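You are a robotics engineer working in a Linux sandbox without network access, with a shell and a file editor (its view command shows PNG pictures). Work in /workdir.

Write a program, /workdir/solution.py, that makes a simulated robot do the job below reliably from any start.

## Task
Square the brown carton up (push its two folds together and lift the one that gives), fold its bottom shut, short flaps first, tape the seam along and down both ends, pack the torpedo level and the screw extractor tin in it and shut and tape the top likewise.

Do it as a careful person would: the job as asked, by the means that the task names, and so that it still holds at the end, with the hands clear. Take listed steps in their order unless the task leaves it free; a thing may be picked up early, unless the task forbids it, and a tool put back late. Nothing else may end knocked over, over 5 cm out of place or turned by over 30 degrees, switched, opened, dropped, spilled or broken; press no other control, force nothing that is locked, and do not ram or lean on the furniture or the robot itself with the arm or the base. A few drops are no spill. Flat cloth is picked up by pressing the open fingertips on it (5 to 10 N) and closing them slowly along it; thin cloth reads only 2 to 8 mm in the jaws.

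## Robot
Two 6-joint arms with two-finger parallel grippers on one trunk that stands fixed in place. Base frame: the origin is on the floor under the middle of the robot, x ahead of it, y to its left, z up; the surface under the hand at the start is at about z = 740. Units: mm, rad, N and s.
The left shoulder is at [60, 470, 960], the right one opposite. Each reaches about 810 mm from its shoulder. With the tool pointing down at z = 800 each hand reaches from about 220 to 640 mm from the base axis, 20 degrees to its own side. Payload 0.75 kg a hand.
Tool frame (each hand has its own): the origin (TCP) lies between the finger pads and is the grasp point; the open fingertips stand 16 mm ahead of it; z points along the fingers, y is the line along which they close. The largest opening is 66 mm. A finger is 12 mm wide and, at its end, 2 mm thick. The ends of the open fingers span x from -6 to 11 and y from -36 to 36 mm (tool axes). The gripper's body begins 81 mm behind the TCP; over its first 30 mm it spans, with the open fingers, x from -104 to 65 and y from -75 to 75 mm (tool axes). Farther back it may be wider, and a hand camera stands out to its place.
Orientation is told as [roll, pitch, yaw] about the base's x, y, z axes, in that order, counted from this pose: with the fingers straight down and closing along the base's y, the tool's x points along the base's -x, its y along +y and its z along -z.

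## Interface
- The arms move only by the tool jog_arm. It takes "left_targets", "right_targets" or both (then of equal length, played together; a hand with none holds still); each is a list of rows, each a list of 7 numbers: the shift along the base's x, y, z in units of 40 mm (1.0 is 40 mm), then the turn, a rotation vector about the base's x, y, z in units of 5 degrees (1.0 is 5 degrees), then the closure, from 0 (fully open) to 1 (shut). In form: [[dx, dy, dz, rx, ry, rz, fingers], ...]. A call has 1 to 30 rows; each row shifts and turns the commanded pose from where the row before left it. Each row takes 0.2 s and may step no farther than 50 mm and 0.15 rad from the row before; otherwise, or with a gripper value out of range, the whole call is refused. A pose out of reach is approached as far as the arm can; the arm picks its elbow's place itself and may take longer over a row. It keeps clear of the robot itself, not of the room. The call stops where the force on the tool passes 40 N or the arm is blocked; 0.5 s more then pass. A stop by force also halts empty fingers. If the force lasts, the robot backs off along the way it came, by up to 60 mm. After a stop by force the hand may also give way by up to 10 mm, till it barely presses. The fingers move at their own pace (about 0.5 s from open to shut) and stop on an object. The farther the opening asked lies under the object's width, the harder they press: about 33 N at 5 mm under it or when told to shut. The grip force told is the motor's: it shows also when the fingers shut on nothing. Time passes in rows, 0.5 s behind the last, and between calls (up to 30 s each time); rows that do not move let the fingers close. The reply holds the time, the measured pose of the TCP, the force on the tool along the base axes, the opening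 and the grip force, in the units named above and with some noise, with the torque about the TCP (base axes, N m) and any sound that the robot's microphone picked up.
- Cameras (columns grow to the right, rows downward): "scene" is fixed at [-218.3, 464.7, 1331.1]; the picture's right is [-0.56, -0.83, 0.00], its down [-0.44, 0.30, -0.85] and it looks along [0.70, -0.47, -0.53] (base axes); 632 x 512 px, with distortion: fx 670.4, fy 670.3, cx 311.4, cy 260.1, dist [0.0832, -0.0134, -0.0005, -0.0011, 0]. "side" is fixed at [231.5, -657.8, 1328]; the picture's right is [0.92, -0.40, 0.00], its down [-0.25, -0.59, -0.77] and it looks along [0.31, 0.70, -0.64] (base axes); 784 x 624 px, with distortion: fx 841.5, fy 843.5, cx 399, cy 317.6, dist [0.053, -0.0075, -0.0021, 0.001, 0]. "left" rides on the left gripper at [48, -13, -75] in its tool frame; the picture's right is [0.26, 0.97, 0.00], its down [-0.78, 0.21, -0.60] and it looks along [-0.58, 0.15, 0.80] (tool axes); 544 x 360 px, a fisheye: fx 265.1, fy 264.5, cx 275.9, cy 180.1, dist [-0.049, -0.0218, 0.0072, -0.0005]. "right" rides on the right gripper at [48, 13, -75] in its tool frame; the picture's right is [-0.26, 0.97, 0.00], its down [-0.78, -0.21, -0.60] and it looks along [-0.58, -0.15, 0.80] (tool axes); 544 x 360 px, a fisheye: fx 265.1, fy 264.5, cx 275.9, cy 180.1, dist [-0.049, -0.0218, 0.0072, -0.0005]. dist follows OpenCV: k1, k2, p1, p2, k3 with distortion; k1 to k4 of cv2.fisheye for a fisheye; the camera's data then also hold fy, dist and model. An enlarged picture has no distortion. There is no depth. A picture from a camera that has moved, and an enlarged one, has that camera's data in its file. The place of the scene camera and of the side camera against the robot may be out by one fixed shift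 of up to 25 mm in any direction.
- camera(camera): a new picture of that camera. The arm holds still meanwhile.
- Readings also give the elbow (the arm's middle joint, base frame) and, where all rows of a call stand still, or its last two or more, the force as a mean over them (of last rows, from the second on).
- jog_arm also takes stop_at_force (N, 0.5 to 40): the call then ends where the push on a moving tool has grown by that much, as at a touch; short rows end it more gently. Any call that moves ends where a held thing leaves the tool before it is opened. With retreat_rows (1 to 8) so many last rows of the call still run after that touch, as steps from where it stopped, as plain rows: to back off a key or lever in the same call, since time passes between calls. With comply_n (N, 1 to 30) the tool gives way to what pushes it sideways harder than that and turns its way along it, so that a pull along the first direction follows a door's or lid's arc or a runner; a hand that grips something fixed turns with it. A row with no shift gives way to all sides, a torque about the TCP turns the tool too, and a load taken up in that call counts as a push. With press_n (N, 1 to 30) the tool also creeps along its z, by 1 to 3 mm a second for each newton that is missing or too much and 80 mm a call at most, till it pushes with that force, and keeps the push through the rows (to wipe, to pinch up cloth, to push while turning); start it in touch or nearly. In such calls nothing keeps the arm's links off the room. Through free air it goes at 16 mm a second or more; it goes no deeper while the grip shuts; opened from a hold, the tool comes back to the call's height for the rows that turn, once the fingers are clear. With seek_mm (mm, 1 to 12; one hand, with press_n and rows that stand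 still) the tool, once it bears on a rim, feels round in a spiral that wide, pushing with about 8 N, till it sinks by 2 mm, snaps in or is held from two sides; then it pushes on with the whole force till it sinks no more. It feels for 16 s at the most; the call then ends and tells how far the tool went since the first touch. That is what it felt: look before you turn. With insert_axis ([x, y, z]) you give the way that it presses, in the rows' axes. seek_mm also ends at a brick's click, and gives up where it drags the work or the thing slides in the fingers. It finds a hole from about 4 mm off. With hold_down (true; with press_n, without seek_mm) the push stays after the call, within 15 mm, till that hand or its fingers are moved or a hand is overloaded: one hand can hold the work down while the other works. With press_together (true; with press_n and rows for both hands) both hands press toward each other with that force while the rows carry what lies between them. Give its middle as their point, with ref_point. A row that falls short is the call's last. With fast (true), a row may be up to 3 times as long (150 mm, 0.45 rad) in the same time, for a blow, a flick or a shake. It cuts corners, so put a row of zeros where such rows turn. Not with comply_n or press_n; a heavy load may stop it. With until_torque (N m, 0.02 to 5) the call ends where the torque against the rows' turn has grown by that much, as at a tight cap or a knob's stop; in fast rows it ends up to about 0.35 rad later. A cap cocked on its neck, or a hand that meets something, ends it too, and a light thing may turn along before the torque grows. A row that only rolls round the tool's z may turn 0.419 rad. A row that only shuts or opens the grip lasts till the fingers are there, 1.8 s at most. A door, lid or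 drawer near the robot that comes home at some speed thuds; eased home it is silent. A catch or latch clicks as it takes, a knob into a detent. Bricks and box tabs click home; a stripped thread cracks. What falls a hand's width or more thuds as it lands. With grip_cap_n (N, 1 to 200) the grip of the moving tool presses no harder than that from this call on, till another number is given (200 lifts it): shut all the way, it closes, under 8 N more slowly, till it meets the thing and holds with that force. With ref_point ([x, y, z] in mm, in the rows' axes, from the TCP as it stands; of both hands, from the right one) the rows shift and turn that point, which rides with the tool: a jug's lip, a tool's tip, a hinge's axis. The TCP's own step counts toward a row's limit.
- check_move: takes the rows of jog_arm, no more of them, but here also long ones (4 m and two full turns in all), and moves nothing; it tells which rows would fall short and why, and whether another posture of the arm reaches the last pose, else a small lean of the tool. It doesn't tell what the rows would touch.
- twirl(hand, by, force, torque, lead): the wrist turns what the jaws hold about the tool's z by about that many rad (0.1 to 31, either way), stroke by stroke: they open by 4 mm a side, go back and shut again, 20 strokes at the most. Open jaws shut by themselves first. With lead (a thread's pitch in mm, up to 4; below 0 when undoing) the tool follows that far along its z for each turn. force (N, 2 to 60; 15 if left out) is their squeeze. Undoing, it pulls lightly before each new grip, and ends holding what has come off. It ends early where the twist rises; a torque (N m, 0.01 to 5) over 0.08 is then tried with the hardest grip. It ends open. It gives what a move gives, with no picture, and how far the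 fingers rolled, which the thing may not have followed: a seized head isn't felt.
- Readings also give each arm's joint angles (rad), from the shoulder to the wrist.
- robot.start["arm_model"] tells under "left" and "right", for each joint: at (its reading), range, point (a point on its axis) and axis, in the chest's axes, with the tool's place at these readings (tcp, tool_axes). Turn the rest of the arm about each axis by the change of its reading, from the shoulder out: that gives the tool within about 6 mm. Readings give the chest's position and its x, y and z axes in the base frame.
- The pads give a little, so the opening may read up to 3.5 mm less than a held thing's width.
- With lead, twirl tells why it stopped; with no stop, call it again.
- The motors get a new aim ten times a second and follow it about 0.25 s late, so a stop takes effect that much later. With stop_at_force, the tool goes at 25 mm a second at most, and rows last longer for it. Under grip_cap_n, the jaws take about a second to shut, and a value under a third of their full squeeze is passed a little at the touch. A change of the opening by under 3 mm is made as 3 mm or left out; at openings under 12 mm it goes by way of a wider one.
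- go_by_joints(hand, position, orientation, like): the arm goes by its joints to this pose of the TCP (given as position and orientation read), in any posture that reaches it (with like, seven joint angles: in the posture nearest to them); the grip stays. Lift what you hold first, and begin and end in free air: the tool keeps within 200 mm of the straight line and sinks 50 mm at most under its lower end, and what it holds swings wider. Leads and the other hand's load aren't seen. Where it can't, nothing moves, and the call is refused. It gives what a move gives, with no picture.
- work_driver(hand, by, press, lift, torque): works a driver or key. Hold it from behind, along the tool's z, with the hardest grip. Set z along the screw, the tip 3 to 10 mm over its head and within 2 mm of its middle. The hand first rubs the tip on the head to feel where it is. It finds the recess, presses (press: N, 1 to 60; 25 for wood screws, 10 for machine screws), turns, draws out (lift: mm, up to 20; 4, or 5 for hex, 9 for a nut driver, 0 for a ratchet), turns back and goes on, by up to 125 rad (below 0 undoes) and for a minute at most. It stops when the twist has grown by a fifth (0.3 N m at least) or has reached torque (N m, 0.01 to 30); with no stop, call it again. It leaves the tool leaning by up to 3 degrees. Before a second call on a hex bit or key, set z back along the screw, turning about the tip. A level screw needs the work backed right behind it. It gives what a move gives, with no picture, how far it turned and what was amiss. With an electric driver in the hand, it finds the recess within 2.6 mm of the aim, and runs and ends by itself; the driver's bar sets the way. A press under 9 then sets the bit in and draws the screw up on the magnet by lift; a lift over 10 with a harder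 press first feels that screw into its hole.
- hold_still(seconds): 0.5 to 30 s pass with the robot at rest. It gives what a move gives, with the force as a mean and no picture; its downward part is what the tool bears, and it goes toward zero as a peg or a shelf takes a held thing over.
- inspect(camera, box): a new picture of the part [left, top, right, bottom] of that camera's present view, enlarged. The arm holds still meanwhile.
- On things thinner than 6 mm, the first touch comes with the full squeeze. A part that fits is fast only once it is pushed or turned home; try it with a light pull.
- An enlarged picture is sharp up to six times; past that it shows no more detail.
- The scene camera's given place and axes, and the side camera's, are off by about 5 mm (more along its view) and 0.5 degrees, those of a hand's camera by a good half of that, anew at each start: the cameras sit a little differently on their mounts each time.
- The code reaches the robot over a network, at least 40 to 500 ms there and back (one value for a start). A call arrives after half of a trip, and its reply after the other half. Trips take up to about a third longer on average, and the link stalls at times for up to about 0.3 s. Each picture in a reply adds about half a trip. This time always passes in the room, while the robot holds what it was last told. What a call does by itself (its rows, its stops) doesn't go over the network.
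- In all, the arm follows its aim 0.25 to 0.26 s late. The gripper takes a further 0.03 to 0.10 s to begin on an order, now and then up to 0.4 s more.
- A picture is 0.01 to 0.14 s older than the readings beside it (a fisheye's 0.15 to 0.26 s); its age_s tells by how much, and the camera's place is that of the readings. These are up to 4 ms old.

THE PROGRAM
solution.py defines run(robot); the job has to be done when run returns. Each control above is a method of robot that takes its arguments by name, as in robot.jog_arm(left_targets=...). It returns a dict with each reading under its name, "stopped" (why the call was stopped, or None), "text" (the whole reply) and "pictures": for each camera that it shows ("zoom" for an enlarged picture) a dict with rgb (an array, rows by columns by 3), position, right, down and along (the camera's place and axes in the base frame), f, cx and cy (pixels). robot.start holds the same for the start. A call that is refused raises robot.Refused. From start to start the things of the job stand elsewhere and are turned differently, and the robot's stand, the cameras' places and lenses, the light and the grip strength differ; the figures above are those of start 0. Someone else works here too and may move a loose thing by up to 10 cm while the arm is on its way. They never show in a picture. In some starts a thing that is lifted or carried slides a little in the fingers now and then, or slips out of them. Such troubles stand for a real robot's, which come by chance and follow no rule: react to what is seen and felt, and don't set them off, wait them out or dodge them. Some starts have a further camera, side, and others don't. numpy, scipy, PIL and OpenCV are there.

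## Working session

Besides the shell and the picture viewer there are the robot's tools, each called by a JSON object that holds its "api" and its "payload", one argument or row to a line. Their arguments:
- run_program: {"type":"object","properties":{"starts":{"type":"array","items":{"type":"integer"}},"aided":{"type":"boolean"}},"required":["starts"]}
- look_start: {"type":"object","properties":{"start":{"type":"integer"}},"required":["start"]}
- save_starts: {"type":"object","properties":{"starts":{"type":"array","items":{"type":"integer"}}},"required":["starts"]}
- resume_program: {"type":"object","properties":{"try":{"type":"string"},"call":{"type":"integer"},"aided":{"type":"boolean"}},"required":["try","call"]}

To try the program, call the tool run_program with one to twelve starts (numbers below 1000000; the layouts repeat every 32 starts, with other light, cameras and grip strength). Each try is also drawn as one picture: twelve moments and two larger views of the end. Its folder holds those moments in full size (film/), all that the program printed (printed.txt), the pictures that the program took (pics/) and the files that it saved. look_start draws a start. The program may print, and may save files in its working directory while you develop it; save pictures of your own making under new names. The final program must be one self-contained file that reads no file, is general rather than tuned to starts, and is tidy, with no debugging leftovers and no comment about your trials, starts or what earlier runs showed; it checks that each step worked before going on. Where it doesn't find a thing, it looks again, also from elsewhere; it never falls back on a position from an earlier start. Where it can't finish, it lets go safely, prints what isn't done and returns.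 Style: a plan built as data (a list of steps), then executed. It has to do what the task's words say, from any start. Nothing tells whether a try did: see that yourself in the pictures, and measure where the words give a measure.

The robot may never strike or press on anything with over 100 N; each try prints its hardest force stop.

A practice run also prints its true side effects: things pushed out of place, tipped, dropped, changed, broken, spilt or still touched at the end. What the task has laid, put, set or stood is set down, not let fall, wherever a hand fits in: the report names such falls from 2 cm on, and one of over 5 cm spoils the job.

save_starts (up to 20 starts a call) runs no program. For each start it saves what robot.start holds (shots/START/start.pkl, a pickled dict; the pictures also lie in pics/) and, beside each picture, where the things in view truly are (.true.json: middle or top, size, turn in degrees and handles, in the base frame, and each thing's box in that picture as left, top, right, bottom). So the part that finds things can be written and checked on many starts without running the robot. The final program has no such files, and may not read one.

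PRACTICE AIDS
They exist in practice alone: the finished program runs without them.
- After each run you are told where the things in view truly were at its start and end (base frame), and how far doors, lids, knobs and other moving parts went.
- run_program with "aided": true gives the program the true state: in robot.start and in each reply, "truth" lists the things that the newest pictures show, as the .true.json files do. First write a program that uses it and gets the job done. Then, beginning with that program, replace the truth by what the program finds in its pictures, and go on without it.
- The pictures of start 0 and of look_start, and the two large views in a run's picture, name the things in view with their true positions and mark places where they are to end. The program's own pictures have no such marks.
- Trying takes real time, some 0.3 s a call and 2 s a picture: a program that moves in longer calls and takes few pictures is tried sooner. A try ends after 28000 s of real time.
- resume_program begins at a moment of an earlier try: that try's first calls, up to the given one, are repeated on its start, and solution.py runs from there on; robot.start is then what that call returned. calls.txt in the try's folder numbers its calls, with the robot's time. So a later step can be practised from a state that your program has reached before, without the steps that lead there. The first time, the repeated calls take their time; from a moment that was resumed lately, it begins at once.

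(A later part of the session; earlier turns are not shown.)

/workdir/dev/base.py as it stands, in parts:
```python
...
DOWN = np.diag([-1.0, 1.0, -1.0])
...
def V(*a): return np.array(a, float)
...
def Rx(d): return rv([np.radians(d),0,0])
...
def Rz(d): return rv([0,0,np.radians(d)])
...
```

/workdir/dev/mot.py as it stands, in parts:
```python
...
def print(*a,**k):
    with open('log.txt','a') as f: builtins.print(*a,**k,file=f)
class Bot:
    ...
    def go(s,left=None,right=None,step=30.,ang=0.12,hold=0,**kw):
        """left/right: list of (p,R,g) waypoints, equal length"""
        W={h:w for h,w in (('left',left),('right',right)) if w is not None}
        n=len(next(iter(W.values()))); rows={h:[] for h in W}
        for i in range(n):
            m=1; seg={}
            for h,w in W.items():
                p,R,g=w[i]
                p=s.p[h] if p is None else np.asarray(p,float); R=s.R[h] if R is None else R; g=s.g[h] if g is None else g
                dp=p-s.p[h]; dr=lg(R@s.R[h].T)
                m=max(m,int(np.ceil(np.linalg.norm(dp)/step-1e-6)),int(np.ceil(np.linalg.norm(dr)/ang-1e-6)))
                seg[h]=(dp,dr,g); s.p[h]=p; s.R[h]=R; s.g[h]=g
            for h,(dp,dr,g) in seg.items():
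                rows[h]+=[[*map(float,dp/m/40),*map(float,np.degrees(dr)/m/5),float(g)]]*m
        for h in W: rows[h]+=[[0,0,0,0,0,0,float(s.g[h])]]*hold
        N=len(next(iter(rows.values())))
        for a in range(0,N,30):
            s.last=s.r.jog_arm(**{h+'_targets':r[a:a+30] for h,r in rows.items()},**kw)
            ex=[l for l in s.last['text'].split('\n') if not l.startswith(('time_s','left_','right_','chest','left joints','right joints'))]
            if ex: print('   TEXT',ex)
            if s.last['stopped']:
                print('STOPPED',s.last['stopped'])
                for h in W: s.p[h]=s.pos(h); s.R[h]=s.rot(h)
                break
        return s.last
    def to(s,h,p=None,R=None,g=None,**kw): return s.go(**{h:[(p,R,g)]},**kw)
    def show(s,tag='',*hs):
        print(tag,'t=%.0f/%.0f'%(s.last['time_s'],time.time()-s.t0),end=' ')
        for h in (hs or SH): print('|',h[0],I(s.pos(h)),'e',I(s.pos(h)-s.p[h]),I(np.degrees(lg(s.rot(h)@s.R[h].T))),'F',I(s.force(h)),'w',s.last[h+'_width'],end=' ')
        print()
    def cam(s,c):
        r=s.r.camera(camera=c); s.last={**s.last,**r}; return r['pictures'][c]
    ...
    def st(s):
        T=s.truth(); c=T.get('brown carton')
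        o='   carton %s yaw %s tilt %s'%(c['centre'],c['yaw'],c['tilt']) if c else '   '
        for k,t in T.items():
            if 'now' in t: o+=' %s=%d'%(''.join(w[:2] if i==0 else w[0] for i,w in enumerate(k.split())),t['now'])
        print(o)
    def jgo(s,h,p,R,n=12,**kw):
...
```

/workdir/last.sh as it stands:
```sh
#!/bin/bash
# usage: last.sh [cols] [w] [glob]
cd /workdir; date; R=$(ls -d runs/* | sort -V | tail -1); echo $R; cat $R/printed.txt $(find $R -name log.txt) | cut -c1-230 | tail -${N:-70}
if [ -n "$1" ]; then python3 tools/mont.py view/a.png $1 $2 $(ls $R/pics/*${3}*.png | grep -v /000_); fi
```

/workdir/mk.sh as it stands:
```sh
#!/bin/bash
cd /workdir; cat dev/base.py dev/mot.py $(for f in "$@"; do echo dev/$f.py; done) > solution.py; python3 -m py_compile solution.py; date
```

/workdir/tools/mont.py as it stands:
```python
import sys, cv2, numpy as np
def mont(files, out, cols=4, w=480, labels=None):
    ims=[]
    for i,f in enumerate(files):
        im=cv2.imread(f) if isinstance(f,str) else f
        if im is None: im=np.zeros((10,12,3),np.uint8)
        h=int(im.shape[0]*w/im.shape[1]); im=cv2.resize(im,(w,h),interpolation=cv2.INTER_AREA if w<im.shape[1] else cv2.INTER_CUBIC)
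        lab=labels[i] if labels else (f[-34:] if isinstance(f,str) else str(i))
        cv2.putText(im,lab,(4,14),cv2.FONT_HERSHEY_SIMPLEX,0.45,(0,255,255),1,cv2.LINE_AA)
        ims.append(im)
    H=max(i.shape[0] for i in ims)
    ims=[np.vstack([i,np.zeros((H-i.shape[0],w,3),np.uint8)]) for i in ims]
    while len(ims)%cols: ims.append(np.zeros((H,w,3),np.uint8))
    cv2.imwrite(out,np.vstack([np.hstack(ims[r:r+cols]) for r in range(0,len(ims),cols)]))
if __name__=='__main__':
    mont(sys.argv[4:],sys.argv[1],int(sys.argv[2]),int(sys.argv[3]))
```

View /workdir/view/a.png

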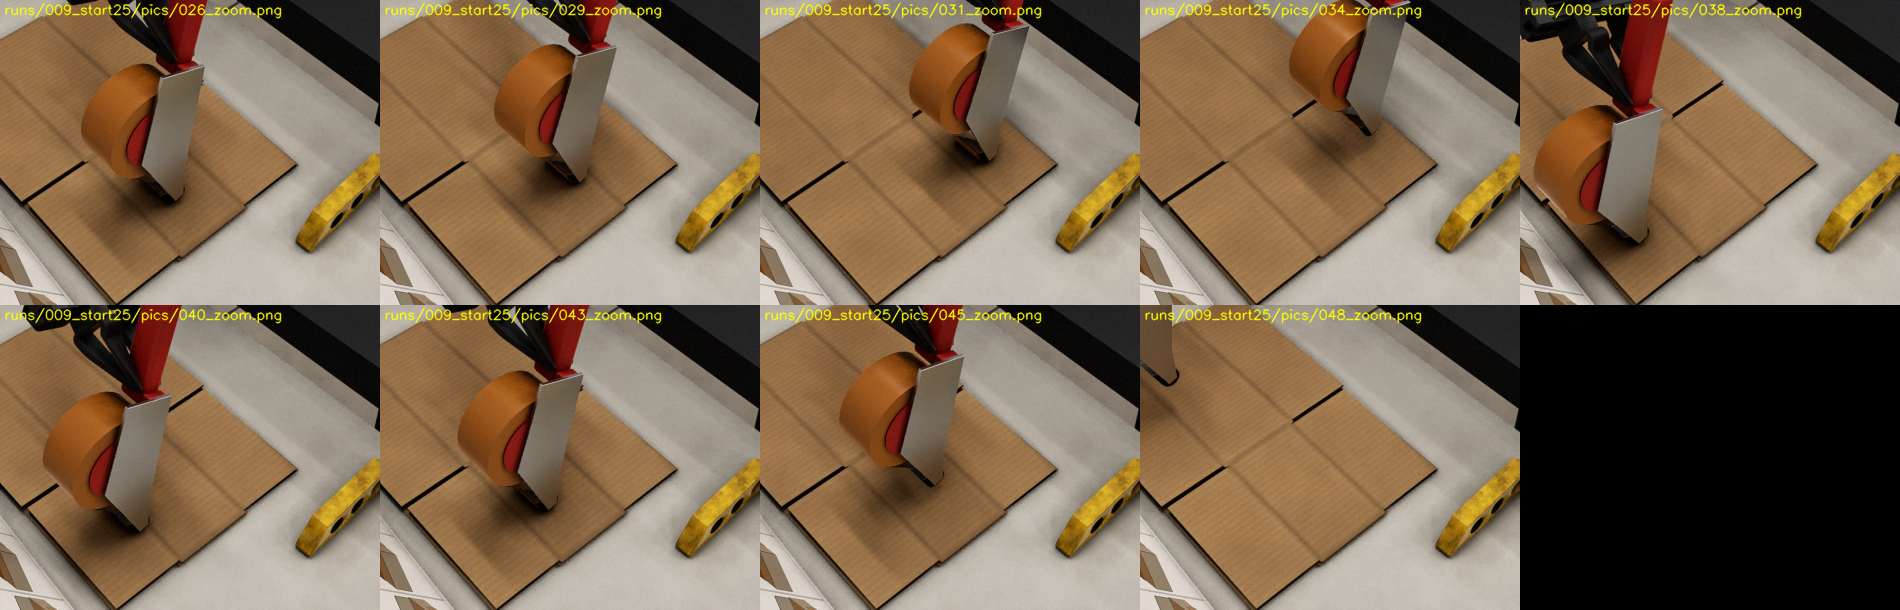

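```bash
cd /workdir; cat > dev/e2.py <<'E'
def run(robot):
    b=Bot(robot)
    x=433; yl=13; yp=yl-240
    RL=Rx(-30)@Rz(-90)@DOWN; RR=Rx(12)@Rz(90)@DOWN
    tl=lambda p:p-16*RL[:,2]
    tr=lambda p:p-16*RR[:,2]
    b.go(left=[(tl(V(x,yl+20,850)),RL,0)],right=[(tr(V(x,yp-190,850)),RR,0)])
    b.go(left=[(tl(V(x,yl+20,744)),RL,0)],right=[(tr(V(x,yp-190,742)),RR,0)],step=15); b.show()
    b.go(left=[(tl(V(x,yl-6,744)),RL,0)],right=[(tr(V(x,yp-164,742)),RR,0)],step=5); b.show()
    def arc(a,r=162): t=np.radians(a); return V(x,yp-r*np.cos(t),742+r*np.sin(t))
    b.go(right=[(tr(arc(a)),RR,0) for a in range(5,76,5)],step=10); b.show(); b.cam('side'); b.st()
    b.to('left',b.p['left']+V(0,30,10),step=5); b.cam('side'); b.st()
    b.to('left',b.p['left']+V(0,150,150)); b.cam('side'); b.st()
    for amax in (90,105,120):
        b.go(right=[(tr(arc(a)),RR,0) for a in range(amax-10,amax+1,5)],step=10); b.show(amax,'right'); b.cam('side'); b.st()
E
./mk.sh e2
```

```text
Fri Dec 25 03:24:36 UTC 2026
```

{"api": "run_program", "payload": {
  "starts": [11],
  "aided": true
}}

```text
start 11: the program ran to its end; ended at 29 s after 15 calls; force stops 0; side effects: none; picture: runs/010_start11/film.png
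truly, at the start (base frame, mm): brown carton middle [433.0, -107.0, 742.0], turned -90.0 degrees; torpedo level middle [401.0, 202.0, 759.0], turned -78.0 degrees; brown carton inside top [389.0, -107.0, 828.0], turned -90.0 degrees; screw extractor tin middle [536.0, 162.0, 755.0], turned 58.0 degrees; brown carton front bottom flap middle [339.0, -107.0, 742.0], turned to 0.0 degrees (shut 90.0, open 0.0); brown carton left bottom flap middle [343.0, -72.0, 749.0], turned to 0.0 degrees (shut 90.0, open 0.0); brown carton back bottom flap middle [340.0, -277.0, 752.0], turned to 0.0 degrees (shut 90.0, open 0.0); brown carton left wall middle [433.0, -72.0, 749.0], turned to 2.0 degrees (shut 90.0, open 0.0); brown carton back wall middle [433.0, -277.0, 752.0], turned to 178.0 degrees (shut 90.0, open 0.0); brown carton right bottom flap middle [344.0, -312.0, 745.0], turned to -0.0 degrees (shut 90.0, open 0.0); brown carton right wall middle [434.0, -312.0, 745.0], turned to 2.0 degrees (shut 90.0, open 0.0); brown carton left top flap middle [523.0, -72.0, 749.0], turned to 0.0 degrees (shut 90.0, open 0.0); brown carton front top flap middle [527.0, -107.0, 742.0], turned to 0.0 degrees (shut 90.0, open 0.0); brown carton back top flap middle [527.0, -277.0, 752.0], turned to 0.0 degrees (shut 90.0, open 0.0); brown carton right top flap middle [523.0, -312.0, 745.0], turned to -0.0 degrees (shut 90.0, open 0.0)
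truly, at the end (base frame, mm): brown carton middle [426.0, -70.0, 742.0], turned -90.0 degrees; torpedo level middle [401.0, 202.0, 759.0], turned -78.0 degrees; brown carton inside top [382.0, -71.0, 828.0], turned -90.0 degrees; screw extractor tin middle [536.0, 162.0, 755.0], turned 58.0 degrees; brown carton back wall middle [427.0, -233.0, 795.0], turned to 163.1 degrees (shut 90.0, open 0.0); brown carton back top flap middle [521.0, -232.0, 795.0], turned to 0.0 degrees (shut 90.0, open 0.0); brown carton back bottom flap middle [334.0, -234.0, 795.0], turned to 0.0 degrees (shut 90.0, open 0.0); brown carton right wall middle [428.0, -272.0, 767.0], turned to 16.9 degrees (shut 90.0, open 0.0); brown carton left wall middle [426.0, -31.0, 770.0], turned to 16.9 degrees (shut 90.0, open 0.0); brown carton right top flap middle [518.0, -272.0, 767.0], turned to -0.0 degrees (shut 90.0, open 0.0); brown carton left top flap middle [516.0, -31.0, 770.0], turned to 0.0 degrees (shut 90.0, open 0.0); brown carton front top flap middle [520.0, -70.0, 742.0], turned to 0.1 degrees (shut 90.0, open 0.0); brown carton right bottom flap middle [338.0, -273.0, 767.0], turned to -0.0 degrees (shut 90.0, open 0.0); brown carton left bottom flap middle [336.0, -32.0, 770.0], turned to 0.0 degrees (shut 90.0, open 0.0); brown carton front bottom flap middle [332.0, -71.0, 742.0], turned to 0.2 degrees (shut 90.0, open 0.0); leaflet middle [809.0, -130.0, 873.0], turned -90.0 degrees
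truly, parts that move: brown carton front bottom flap turns from 90 (shut) to 0 (open) degrees: 0 at the start, 0 to 0.2 on the way, 0.2 at the end; brown carton left bottom flap turns from 90 (shut) to 0 (open) degrees: 0 at the start, 0 to 0 on the way, 0 at the end; brown carton back bottom flap turns from 90 (shut) to 0 (open) degrees: 0 at the start, 0 to 0 on the way, 0 at the end; brown carton left wall turns from 90 (shut) to 0 (open) degrees: 2 at the start, 2 to 73 on the way, 16.9 at the end; brown carton back wall turns from 90 (shut) to 0 (open) degrees: 178 at the start, 107 to 178 on the way, 163.1 at the end; brown carton right bottom flap turns from 90 (shut) to 0 (open) degrees: -0 at the start, -0 to -0 on the way, -0 at the end; brown carton right wall turns from 90 (shut) to 0 (open) degrees: 2 at the start, 2 to 73 on the way, 16.9 at the end; brown carton left top flap turns from 90 (shut) to 0 (open) degrees: 0 at the start, 0 to 0 on the way, 0 at the end
```

```bash
cd /workdir; ./last.sh 3 500; tr '\n' ';' < $(ls -d runs/* | tail -1)/calls.txt
```

```text
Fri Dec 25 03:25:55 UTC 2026
runs/010_start11
 t=6/5 | l (430 42 764) e (-3 1 6) (0 1 -1) F (3 -2 4) w 66.0 | r (432 -421 765) e (-1 -1 8) (1 1 0) F (2 -1 6) w 66.0 
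 t=8/8 | l (436 26 762) e (3 11 5) (0 1 1) F (-12 17 8) w 66.0 | r (431 -401 764) e (-2 -7 6) (0 1 -1) F (-3 -7 6) w 66.0 
 t=15/17 | l (438 28 762) e (6 13 5) (0 1 0) F (-4 13 8) w 66.0 | r (435 -281 923) e (2 -9 9) (0 1 -1) F (-9 -8 5) w 65.8 
   carton [431.0, -106.0, 742.0] yaw -91.0 tilt 0 lew=73 riw=73 letf=0 lebf=0 baw=107 ritf=0 ribf=0 batf=0 babf=0 frtf=0 frbf=0
   carton [426.0, -87.0, 742.0] yaw -89.0 tilt 0 lew=67 riw=67 letf=0 lebf=0 baw=113 ritf=0 ribf=0 batf=0 babf=0 frtf=0 frbf=0
   carton [426.0, -70.0, 742.0] yaw -90.0 tilt 0 baw=163 riw=16 batf=0 babf=0 ritf=0 ribf=0 lew=16 letf=0 lebf=0 frtf=0 frbf=0
90 t=24/32 | r (430 -234 923) e (-2 -4 3) (0 1 0) F (-12 -6 -2) w 66.0 
   carton [426.0, -70.0, 742.0] yaw -90.0 tilt 0 baw=163 batf=0 riw=16 babf=0 ritf=0 ribf=0 lew=16 frtf=0 frbf=0 letf=0 lebf=0
105 t=26/36 | r (429 -191 916) e (-4 -3 2) (0 2 0) F (-11 -8 -1) w 66.0 
   carton [426.0, -70.0, 742.0] yaw -90.0 tilt 0 baw=163 batf=0 babf=0 riw=16 ritf=0 ribf=0 lew=16 frtf=0 frbf=0 letf=0 lebf=0
120 t=29/40 | r (430 -154 900) e (-2 -4 2) (0 2 0) F (-10 -8 1) w 66.0 
   carton [426.0, -70.0, 742.0] yaw -90.0 tilt 0 baw=163 batf=0 babf=0 riw=16 lew=16 ritf=0 letf=0 frtf=0 ribf=0 lebf=0 frbf=0
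1 3.8 s jog_arm;2 6.3 s jog_arm;3 8.3 s jog_arm;4 15.3 s jog_arm;5 15.6 s camera;6 18.1 s jog_arm;7 18.4 s camera;8 20.9 s jog_arm;9 21.3 s camera;10 23.6 s jog_arm;11 24.0 s camera;12 26.2 s jog_arm;13 26.5 s camera;14 28.7 s jog_arm;15 29.1 s camera;
```

View /workdir/view/a.png

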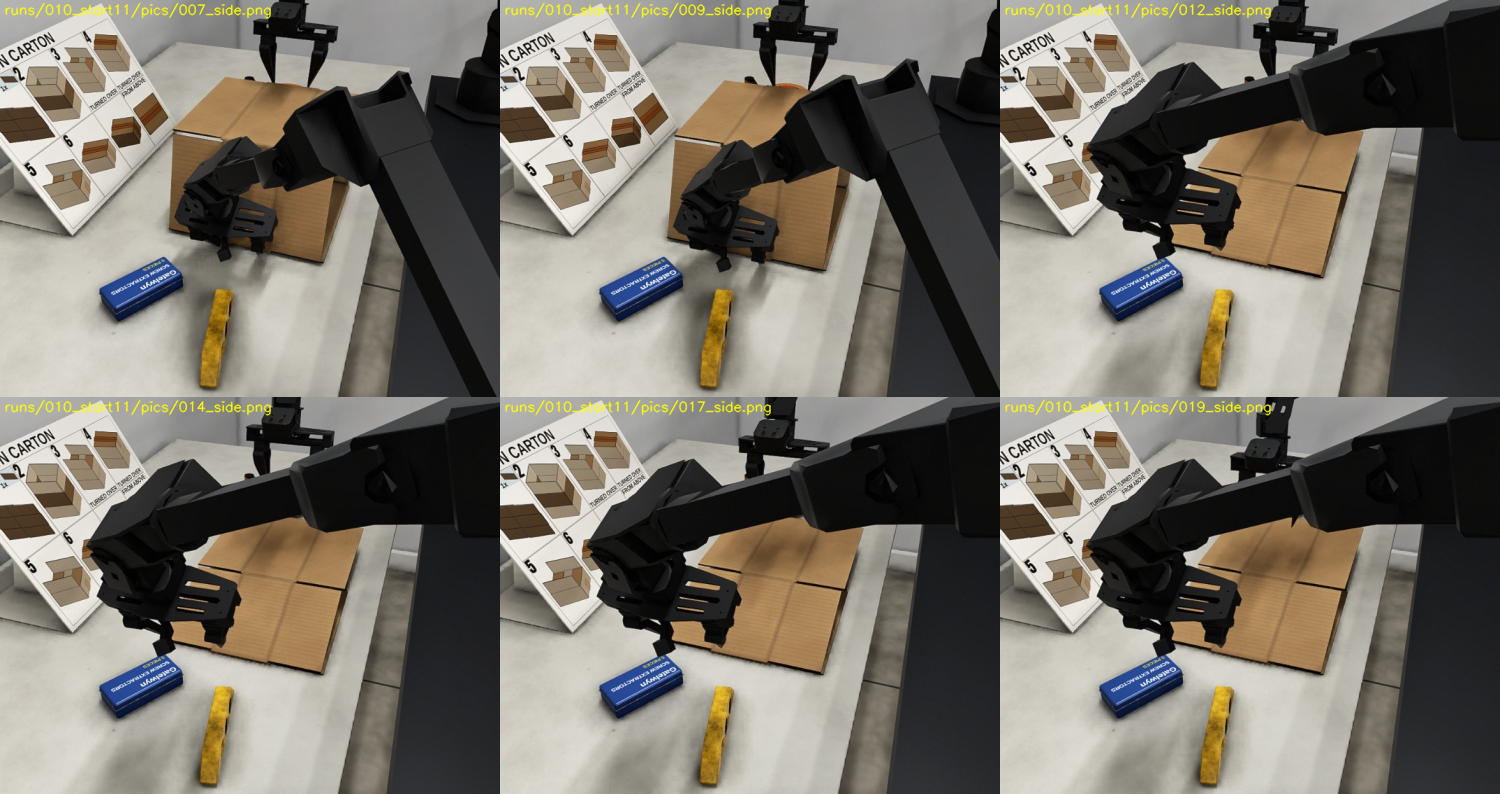

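```bash
cd /workdir; cat > dev/e2.py <<'E'
def run(robot):
    b=Bot(robot)
    x=433; yl=13; yp=yl-240
    RL=Rx(-30)@Rz(-90)@DOWN
    tl=lambda p:p-16*RL[:,2]
    def low(p,t):   # lower fingertip at p
        R=Rx(t)@DOWN; return (p-R@V(0,-33,16),R,0)
    b.go(left=[(tl(V(x,yl+20,850)),RL,0)],right=[low(V(x,yp-190,850),22)])
    b.go(left=[(tl(V(x,yl+20,744)),RL,0)],right=[low(V(x,yp-190,740),22)],step=15); b.show()
    b.go(left=[(tl(V(x,yl-6,744)),RL,0)],right=[low(V(x,yp-164,740),22)],step=5); b.show()
    def arc(a,r=162): t=np.radians(a); return V(x,yp-r*np.cos(t),740+r*np.sin(t))
    b.go(right=[low(arc(a),22) for a in range(5,31,5)],step=10); b.show(); b.cam('side'); b.st()
    def fork(a,inn=0):
        t=90-a/2 if a>=90 else 45; R=Rx(t)@DOWN
        th=np.radians(a); c=V(x,yp-172*np.cos(th),742+172*np.sin(th))
        # both tips on the walls
        w=V(0,np.cos(th),-np.sin(th)); A=np.array([[w[1],-1],[w[2],0]]); s=np.linalg.solve(A,(-66*R[:,1])[1:])
        return (c+w*s[0]-R@V(0,-33,16)+V(0,0,-inn),R,0)
    b.go(right=[fork(a) for a in range(45,81,5)],step=10); b.show(); b.cam('side'); b.st()
    b.go(right=[fork(84,12)],step=5); b.show(); b.cam('side'); b.st()
    b.to('left',b.p['left']+V(0,30,10),step=5); b.cam('side'); b.st()
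    b.to('left',b.p['left']+V(-100,250,250)); b.cam('side'); b.st()
    last=85
    for amax in (110,130,150):
        b.go(right=[fork(a,10) for a in range(last,amax+1,5)],step=10); b.show(amax,'right'); b.cam('side'); b.st()
        b.go(right=[fork(a,6) for a in range(amax,84,-5)],step=10); b.show(amax,'right'); b.cam('side'); b.st()
    b.to('right',b.p['right']+V(0,-40,40),step=5);b.cam('side'); b.st()
    robot.hold_still(seconds=20);b.cam('side'); b.st()
E
./mk.sh e2
```

```text
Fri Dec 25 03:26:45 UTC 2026
```

{"api": "run_program", "payload": {
  "starts": [11],
  "aided": true
}}

```text
start 11: the program ran to its end; ended at 84 s after 29 calls; force stops 1, the hardest at 40 N; side effects: none; picture: runs/011_start11/film.png
truly, at the start (base frame, mm): brown carton middle [433.0, -107.0, 742.0], turned -90.0 degrees; torpedo level middle [401.0, 202.0, 759.0], turned -78.0 degrees; brown carton inside top [389.0, -107.0, 828.0], turned -90.0 degrees; screw extractor tin middle [536.0, 162.0, 755.0], turned 58.0 degrees; brown carton front bottom flap middle [339.0, -107.0, 742.0], turned to 0.0 degrees (shut 90.0, open 0.0); brown carton left bottom flap middle [343.0, -72.0, 749.0], turned to 0.0 degrees (shut 90.0, open 0.0); brown carton back bottom flap middle [340.0, -277.0, 752.0], turned to 0.0 degrees (shut 90.0, open 0.0); brown carton left wall middle [433.0, -72.0, 749.0], turned to 2.0 degrees (shut 90.0, open 0.0); brown carton back wall middle [433.0, -277.0, 752.0], turned to 178.0 degrees (shut 90.0, open 0.0); brown carton right bottom flap middle [344.0, -312.0, 745.0], turned to -0.0 degrees (shut 90.0, open 0.0); brown carton right wall middle [434.0, -312.0, 745.0], turned to 2.0 degrees (shut 90.0, open 0.0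); brown carton left top flap middle [523.0, -72.0, 749.0], turned to 0.0 degrees (shut 90.0, open 0.0); brown carton front top flap middle [527.0, -107.0, 742.0], turned to 0.0 degrees (shut 90.0, open 0.0); brown carton back top flap middle [527.0, -277.0, 752.0], turned to 0.0 degrees (shut 90.0, open 0.0); brown carton right top flap middle [523.0, -312.0, 745.0], turned to -0.0 degrees (shut 90.0, open 0.0)
truly, at the end (base frame, mm): brown carton middle [477.0, 134.0, 742.0], turned -99.0 degrees; torpedo level middle [411.0, 349.0, 759.0], turned -39.0 degrees; brown carton inside top [433.0, 142.0, 828.0], turned -99.0 degrees; screw extractor tin middle [566.0, 328.0, 755.0], turned 76.0 degrees; brown carton right wall middle [443.0, -68.0, 745.0], turned to 2.0 degrees (shut 90.0, open 0.0); brown carton right top flap middle [532.0, -83.0, 745.0], turned to -0.0 degrees (shut 90.0, open 0.0); brown carton right bottom flap middle [354.0, -53.0, 745.0], turned to -0.0 degrees (shut 90.0, open 0.0); brown carton back wall middle [449.0, -33.0, 752.0], turned to 178.0 degrees (shut 90.0, open 0.0); red tape gun middle [464.0, -513.0, 769.0], turned 5.0 degrees; brown carton back top flap middle [541.0, -49.0, 751.0], turned to 0.4 degrees (shut 90.0, open 0.0); brown carton left bottom flap middle [394.0, 184.0, 748.0], turned to 0.3 degrees (shut 90.0, open 0.0); brown carton back bottom flap middle [356.0, -18.0, 751.0], turned to 0.4 degrees (shut 90.0, open 0.0); brown carton front bottom flap middle [384.0, 150.0, 742.0], turned to 0.0 degrees (shut 90.0, open 0.0); brown carton left wall middle [483.0, 169.0, 749.0], turned to 2.0 degrees (shut 90.0, open 0.0); brown carton left top flap middle [571.0, 154.0, 748.0], turned to 0.3 degrees (shut 90.0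, open 0.0); brown carton front top flap middle [569.0, 119.0, 742.0], turned to -0.0 degrees (shut 90.0, open 0.0)
truly, parts that move: brown carton front bottom flap turns from 90 (shut) to 0 (open) degrees: 0 at the start, 0 to 0 on the way, 0 at the end; brown carton left bottom flap turns from 90 (shut) to 0 (open) degrees: 0 at the start, 0 to 0.3 on the way, 0.3 at the end; brown carton back bottom flap turns from 90 (shut) to 0 (open) degrees: 0 at the start, 0 to 0.4 on the way, 0.4 at the end; brown carton left wall turns from 90 (shut) to 0 (open) degrees: 2 at the start, 2 to 2.2 on the way, 2 at the end; brown carton back wall turns from 90 (shut) to 0 (open) degrees: 178 at the start, 177.8 to 178 on the way, 178 at the end; brown carton right bottom flap turns from 90 (shut) to 0 (open) degrees: -0 at the start, -0.1 to -0 on the way, -0 at the end; brown carton right wall turns from 90 (shut) to 0 (open) degrees: 2 at the start, 2 to 2.2 on the way, 2 at the end; brown carton left top flap turns from 90 (shut) to 0 (open) degrees: 0 at the start, 0 to 0.3 on the way, 0.3 at the end
```

```bash
cd /workdir; ./last.sh 5 380 | cut -c1-150; tr '\n' ';' < $(ls -d runs/* | tail -1)/calls.txt
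```

```text
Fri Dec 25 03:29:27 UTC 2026
runs/011_start11
 t=6/6 | l (430 41 764) e (-3 0 6) (0 1 -1) F (3 -3 4) w 66.0 | r (432 -392 774) e (-1 0 7) (1 -1 0) F (2 -1 6) w 66.0 
 t=8/8 | l (435 25 762) e (2 10 4) (0 1 0) F (-12 15 7) w 66.0 | r (430 -371 772) e (-3 -5 5) (1 0 -1) F (-6 -6 7) w 66.0 
 t=11/13 | l (440 28 762) e (7 13 5) (0 1 1) F (-6 16 9) w 66.0 | r (427 -359 836) e (-6 -17 -12) (-1 2 -1) F (-2 -13 -8) w 66.0 
   carton [438.0, -101.0, 760.0] yaw -92.0 tilt 9 riw=2 lew=2 baw=178 ribf=0 ritf=0 lebf=0 babf=0 letf=0 batf=0 frbf=0 frtf=0
 t=17/23 | l (443 31 762) e (10 16 4) (0 2 1) F (-3 17 13) w 66.0 | r (446 -273 898) e (14 -36 -2) (0 0 -4) F (-1 -32 5) w 66.1 
   carton [447.0, -88.0, 792.0] yaw -93.0 tilt 25 riw=2 baw=177 ritf=0 lew=2 ribf=0 batf=0 babf=0 lebf=0 letf=0 frbf=0 frtf=0
   TEXT ['stops so far: 1, the hardest at 40 N', 'stopped in row 3 (right hand): the force on the tool passed its limit at 40 N (the readings are from
STOPPED stopped in row 3 (right hand): the force on the tool passed its limit at 40 N (the readings are from after the stop); the commanded pose is no
 t=19/29 | l (444 34 763) e (11 19 5) (0 2 2) F (0 2 2) w 66.0 | r (452 -272 896) e (0 0 0) (0 0 0) F (2 0 0) w 66.0 
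   carton [450.0, -87.0, 791.0] yaw -93.0 tilt 25 riw=2 baw=177 ritf=0 lew=2 ribf=0 batf=0 babf=0 lebf=0 letf=0 frbf=0 frtf=0
   TEXT ['stops so far: 1, the hardest at 40 N']
    riw=2 baw=177 ritf=0 ribf=0 batf=0 babf=0 lew=2 lebf=0 letf=0 frbf=0 frtf=0
   TEXT ['stops so far: 1, the hardest at 40 N']
   carton [450.0, -86.0, 791.0] yaw -93.0 tilt 24 riw=2 baw=177 ritf=0 ribf=0 batf=0 babf=0 frtf=0 frbf=0 lew=2 letf=0 lebf=0
   TEXT ['stops so far: 1, the hardest at 40 N']
110 t=30/50 | r (432 -167 892) e (-1 -3 4) (0 0 0) F (-11 -8 2) w 66.0 
   carton [446.0, 21.0, 794.0] yaw -94.0 tilt 26 riw=2 baw=177 ribf=0 ritf=0 babf=0 batf=0 frbf=0 frtf=0 lew=2 lebf=0 letf=0
   TEXT ['stops so far: 1, the hardest at 40 N']
110 t=34/57 | r (432 -225 886) e (-1 1 -9) (0 1 0) F (12 3 -6) w 66.0 
   carton [446.0, 14.0, 777.0] yaw -94.0 tilt 17 riw=2 baw=177 ribf=0 ritf=0 babf=0 batf=0 frbf=0 frtf=0 lew=2 lebf=0 letf=0
   TEXT ['stops so far: 1, the hardest at 40 N']
130 t=39/65 | r (433 -120 866) e (0 -3 2) (0 0 0) F (-12 -10 0) w 66.0 
   carton [465.0, 115.0, 777.0] yaw -97.0 tilt 17 riw=2 baw=177 ribf=0 ritf=0 babf=0 batf=0 frbf=0 frtf=0 lew=2 lebf=0 letf=0
   TEXT ['stops so far: 1, the hardest at 40 N']
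130 t=44/75 | r (432 -223 886) e (-1 3 -9) (-1 1 0) F (12 6 -7) w 66.0 
   carton [458.0, 34.0, 773.0] yaw -96.0 tilt 15 riw=2 baw=177 ribf=0 ritf=0 babf=0 batf=0 frbf=0 frtf=0 lew=2 lebf=0 letf=0
   TEXT ['stops so far: 1, the hardest at 40 N']
150 t=51/87 | r (434 -85 828) e (0 -5 3) (0 0 0) F (-13 -12 0) w 66.0 
   carton [482.0, 166.0, 761.0] yaw -100.0 tilt 9 riw=2 baw=177 ribf=0 ritf=0 babf=0 batf=0 frbf=0 frtf=0 lebf=0 lew=2 letf=0
   TEXT ['stops so far: 1, the hardest at 40 N']
150 t=58/96 | r (432 -225 887) e (0 1 -8) (0 1 0) F (13 5 -6) w 66.0 
   carton [477.0, 134.0, 742.0] yaw -99.0 tilt 0 riw=2 ritf=0 ribf=0 baw=178 batf=0 babf=0 lebf=0 frbf=0 lew=2 letf=0
   TEXT ['stops so far: 1, the hardest at 40 N']
   carton [477.0, 134.0, 742.0] yaw -99.0 tilt 0 riw=2 ritf=0 ribf=0 baw=178 batf=0 babf=0 lebf=0 frbf=0 lew=2 letf=0 frtf=0
   carton [477.0, 134.0, 742.0] yaw -99.0 tilt 0 riw=2 ritf=0 ribf=0 baw=178 batf=0 lebf=0 babf=0 frbf=0 lew=2 letf=0 frtf=0
1 3.6 s jog_arm;2 6.0 s jog_arm;3 8.1 s jog_arm;4 11.3 s jog_arm;5 11.7 s camera;6 16.7 s jog_arm;7 17.0 s camera;8 19.0 s jog_arm;9 19.4 s camera;10 21.9 s jog_arm;11 22.2 s camera;12 25.9 s jog_arm;13 26.2 s camera;14 30.4 s jog_arm;15 30.7 s camera;16 34.0 s jog_arm;17 34.4 s camera;18 39.3 s jog_arm;19 39.7 s camera;20 44.5 s jog_arm;21 44.9 s camera;22 51.4 s jog_arm;23 51.8 s camera;24 58.2 s jog_arm;25 58.6 s camera;26 62.0 s jog_arm;27 62.4 s camera;28 83.4 s hold_still;29 83.8 s camera;
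```

View /workdir/view/a.png

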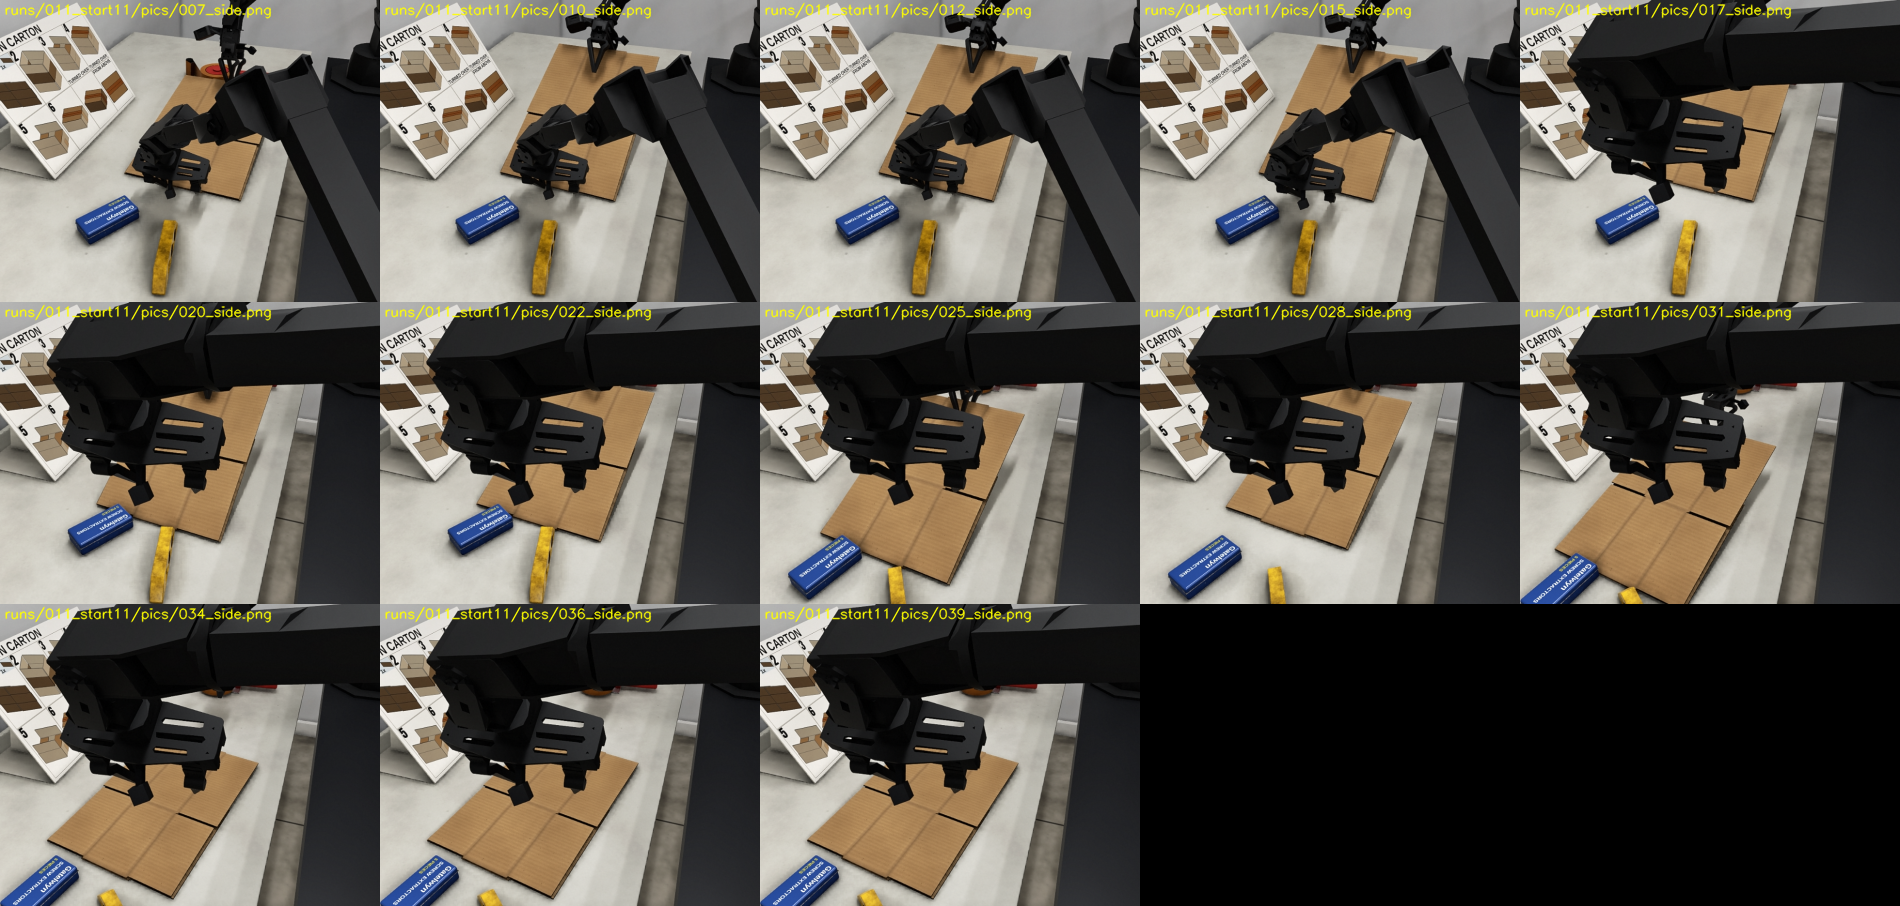

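```bash
cd /workdir; sed -i "s/'left joints','right joints')/'left joints','right joints','stops so far')/" dev/mot.py; python3 - <<'E'
s=open('/workdir/dev/mot.py').read()
a=s.index("        for k,t in T.items():"); e=s.index("        print(o)")
s=s[:a]+'''        w=T.get('left wall') or T.get('right wall')
        o+=' wall %s'%(w and w['now'])
        for e in ('bottom','top'): o+=' %s LRFB '%e+' '.join('%d'%T[f'{n} {e} flap']['now'] if f'{n} {e} flap' in T else '?' for n in ('left','right','front','back'))
'''+s[e:]
open('/workdir/dev/mot.py','w').write(s)
E
cat > dev/e2.py <<'E'
def run(robot):
    b=Bot(robot)
    x=433; yl=13; yp=yl-240
    RR=Rx(12)@Rz(90)@DOWN
    tr=lambda p:p-16*RR[:,2]
    b.p['right']=tr(V(x,yp-162*np.cos(np.radians(75)),742+162*np.sin(np.radians(75)))); b.R['right']=RR
    b.p['left']+=V(-6,-13,-5)
    def arc(a,r=162): t=np.radians(a); return V(x,yp-r*np.cos(t),742+r*np.sin(t))
    b.go(right=[(tr(arc(a,r)),RR,0) for a,r in ((80,160),(85,156),(88,152))],step=5); b.show(); b.cam('side'); b.st(); b.cam('right')
    b.to('left',b.p['left']+V(0,30,10),step=5); b.cam('side'); b.st()
    b.to('left',b.p['left']+V(-100,250,250)); b.cam('side'); b.st()
    last=90
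    for amax in (110,130,150):
        b.go(right=[(tr(arc(a,152)),RR,0) for a in range(last,amax+1,5)],step=10); b.show(amax,'right'); b.cam('side'); b.st()
        b.go(right=[(tr(arc(a,152)),RR,0) for a in range(amax,89,-5)],step=10); b.show(amax,'right'); b.cam('side'); b.st()
    b.to('right',b.p['right']+V(0,-10,60),step=5);b.cam('side'); b.st()
    robot.hold_still(seconds=20);b.cam('side'); b.st()
E
./mk.sh e2
```

```text
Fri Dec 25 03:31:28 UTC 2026
```

{"api": "resume_program", "payload": {
  "try": "010_start11",
  "call": 4,
  "aided": true
}}

```text
start 11: the program ran to its end; ended at 81 s after 23 calls; force stops 1, the hardest at 40 N; side effects: none; picture: runs/012_start11/film.png
truly, at the start (base frame, mm): brown carton middle [433.0, -107.0, 742.0], turned -90.0 degrees; torpedo level middle [401.0, 202.0, 759.0], turned -78.0 degrees; brown carton inside top [389.0, -107.0, 828.0], turned -90.0 degrees; screw extractor tin middle [536.0, 162.0, 755.0], turned 58.0 degrees; brown carton front bottom flap middle [339.0, -107.0, 742.0], turned to 0.0 degrees (shut 90.0, open 0.0); brown carton left bottom flap middle [343.0, -72.0, 749.0], turned to 0.0 degrees (shut 90.0, open 0.0); brown carton back bottom flap middle [340.0, -277.0, 752.0], turned to 0.0 degrees (shut 90.0, open 0.0); brown carton left wall middle [433.0, -72.0, 749.0], turned to 2.0 degrees (shut 90.0, open 0.0); brown carton back wall middle [433.0, -277.0, 752.0], turned to 178.0 degrees (shut 90.0, open 0.0); brown carton right bottom flap middle [344.0, -312.0, 745.0], turned to -0.0 degrees (shut 90.0, open 0.0); brown carton right wall middle [434.0, -312.0, 745.0], turned to 2.0 degrees (shut 90.0, open 0.0); brown carton left top flap middle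 [523.0, -72.0, 749.0], turned to 0.0 degrees (shut 90.0, open 0.0); brown carton front top flap middle [527.0, -107.0, 742.0], turned to 0.0 degrees (shut 90.0, open 0.0); brown carton back top flap middle [527.0, -277.0, 752.0], turned to 0.0 degrees (shut 90.0, open 0.0); brown carton right top flap middle [523.0, -312.0, 745.0], turned to -0.0 degrees (shut 90.0, open 0.0)
truly, at the end (base frame, mm): brown carton middle [435.0, -88.0, 742.0], turned -91.0 degrees; torpedo level middle [401.0, 202.0, 759.0], turned -78.0 degrees; brown carton inside top [390.0, -87.0, 828.0], turned -91.0 degrees; screw extractor tin middle [536.0, 162.0, 755.0], turned 58.0 degrees; brown carton back wall middle [432.0, -248.0, 804.0], turned to 159.8 degrees (shut 90.0, open 0.0); brown carton back top flap middle [526.0, -249.0, 804.0], turned to -0.0 degrees (shut 90.0, open 0.0); brown carton back bottom flap middle [338.0, -246.0, 804.0], turned to -0.0 degrees (shut 90.0, open 0.0); brown carton right wall middle [431.0, -289.0, 771.0], turned to 20.2 degrees (shut 90.0, open 0.0); brown carton right top flap middle [521.0, -290.0, 771.0], turned to -0.0 degrees (shut 90.0, open 0.0); brown carton right bottom flap middle [341.0, -287.0, 771.0], turned to -0.0 degrees (shut 90.0, open 0.0); brown carton left wall middle [435.0, -47.0, 775.0], turned to 20.2 degrees (shut 90.0, open 0.0); brown carton front top flap middle [528.0, -90.0, 742.0], turned to 0.1 degrees (shut 90.0, open 0.0); brown carton left top flap middle [525.0, -49.0, 775.0], turned to 0.0 degrees (shut 90.0, open 0.0); brown carton front bottom flap middle [341.0, -87.0, 742.0], turned to 0.2 degrees (shut 90.0, open 0.0); brown carton left bottom flap middle [345.0, -46.0, 775.0], turned to 0.0 degrees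 (shut 90.0, open 0.0); red tape gun middle [464.0, -513.0, 769.0], turned 5.0 degrees
truly, parts that move: brown carton front bottom flap turns from 90 (shut) to 0 (open) degrees: 0 at the start, 0 to 0.2 on the way, 0.2 at the end; brown carton left bottom flap turns from 90 (shut) to 0 (open) degrees: 0 at the start, 0 to 0 on the way, 0 at the end; brown carton back bottom flap turns from 90 (shut) to 0 (open) degrees: 0 at the start, 0 to 0 on the way, -0 at the end; brown carton left wall turns from 90 (shut) to 0 (open) degrees: 2 at the start, 2 to 76.3 on the way, 20.2 at the end; brown carton back wall turns from 90 (shut) to 0 (open) degrees: 178 at the start, 103.7 to 178 on the way, 159.8 at the end; brown carton right bottom flap turns from 90 (shut) to 0 (open) degrees: -0 at the start, -0 to -0 on the way, -0 at the end; brown carton right wall turns from 90 (shut) to 0 (open) degrees: 2 at the start, 2 to 76.3 on the way, 20.2 at the end; brown carton left top flap turns from 90 (shut) to 0 (open) degrees: 0 at the start, 0 to 0 on the way, 0 at the end
```

```bash
cd /workdir; ./last.sh 6 320 | cut -c1-150
```

```text
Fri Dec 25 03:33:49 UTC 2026
runs/012_start11
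   TEXT ['stopped in row 8 (right hand): the force on the tool passed its limit at 40 N (the readings are from after the stop); the commanded pose is 
STOPPED stopped in row 8 (right hand): the force on the tool passed its limit at 40 N (the readings are from after the stop); the commanded pose is no
 t=18/4 | l (442 30 762) e (10 16 5) (0 0 1) F (1 0 2) w 66.0 | r (440 -268 926) e (0 0 0) (0 0 0) F (2 0 3) w 66.0 
   carton [435.0, -104.0, 742.0] yaw -90.0 tilt 0 wall 76.3 bottom LRFB 0 0 0 0 top LRFB 0 0 0 0
   carton [435.0, -88.0, 742.0] yaw -91.0 tilt 0 wall 20.2 bottom LRFB 0 0 0 0 top LRFB 0 0 0 0
   carton [435.0, -88.0, 742.0] yaw -91.0 tilt 0 wall 20.2 bottom LRFB 0 0 0 0 top LRFB 0 0 0 0
110 t=29/22 | r (431 -181 903) e (-2 -3 3) (0 0 0) F (-11 -8 0) w 66.0 
   carton [435.0, -88.0, 742.0] yaw -91.0 tilt 0 wall 20.2 bottom LRFB 0 0 0 0 top LRFB 0 0 0 0
110 t=32/27 | r (433 -230 899) e (0 1 -10) (-1 1 0) F (14 8 -2) w 66.0 
   carton [435.0, -88.0, 742.0] yaw -91.0 tilt 0 wall 20.2 bottom LRFB 0 0 0 0 top LRFB 0 0 0 0
130 t=37/33 | r (431 -136 876) e (-2 -3 2) (0 0 0) F (-10 -9 2) w 66.0 
   carton [435.0, -88.0, 742.0] yaw -91.0 tilt 0 wall 20.2 bottom LRFB 0 0 0 0 top LRFB 0 0 0 0
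130 t=42/40 | r (432 -229 899) e (-1 2 -10) (-1 1 0) F (13 8 -2) w 66.0 
   carton [435.0, -88.0, 742.0] yaw -91.0 tilt 0 wall 20.2 bottom LRFB 0 0 0 0 top LRFB 0 0 0 0
150 t=48/48 | r (431 -101 836) e (-2 -3 2) (0 0 0) F (-10 -10 3) w 66.0 
   carton [435.0, -88.0, 742.0] yaw -91.0 tilt 0 wall 20.2 bottom LRFB 0 0 0 0 top LRFB 0 0 0 0
150 t=55/55 | r (433 -229 899) e (0 1 -11) (-1 1 0) F (13 8 -2) w 66.0 
   carton [435.0, -88.0, 742.0] yaw -91.0 tilt 0 wall 20.2 bottom LRFB 0 0 0 0 top LRFB 0 0 0 0
   carton [435.0, -88.0, 742.0] yaw -91.0 tilt 0 wall 20.2 bottom LRFB 0 0 0 0 top LRFB 0 0 0 0
   carton [435.0, -88.0, 742.0] yaw -91.0 tilt 0 wall 20.2 bottom LRFB 0 0 0 0 top LRFB 0 0 0 0
```

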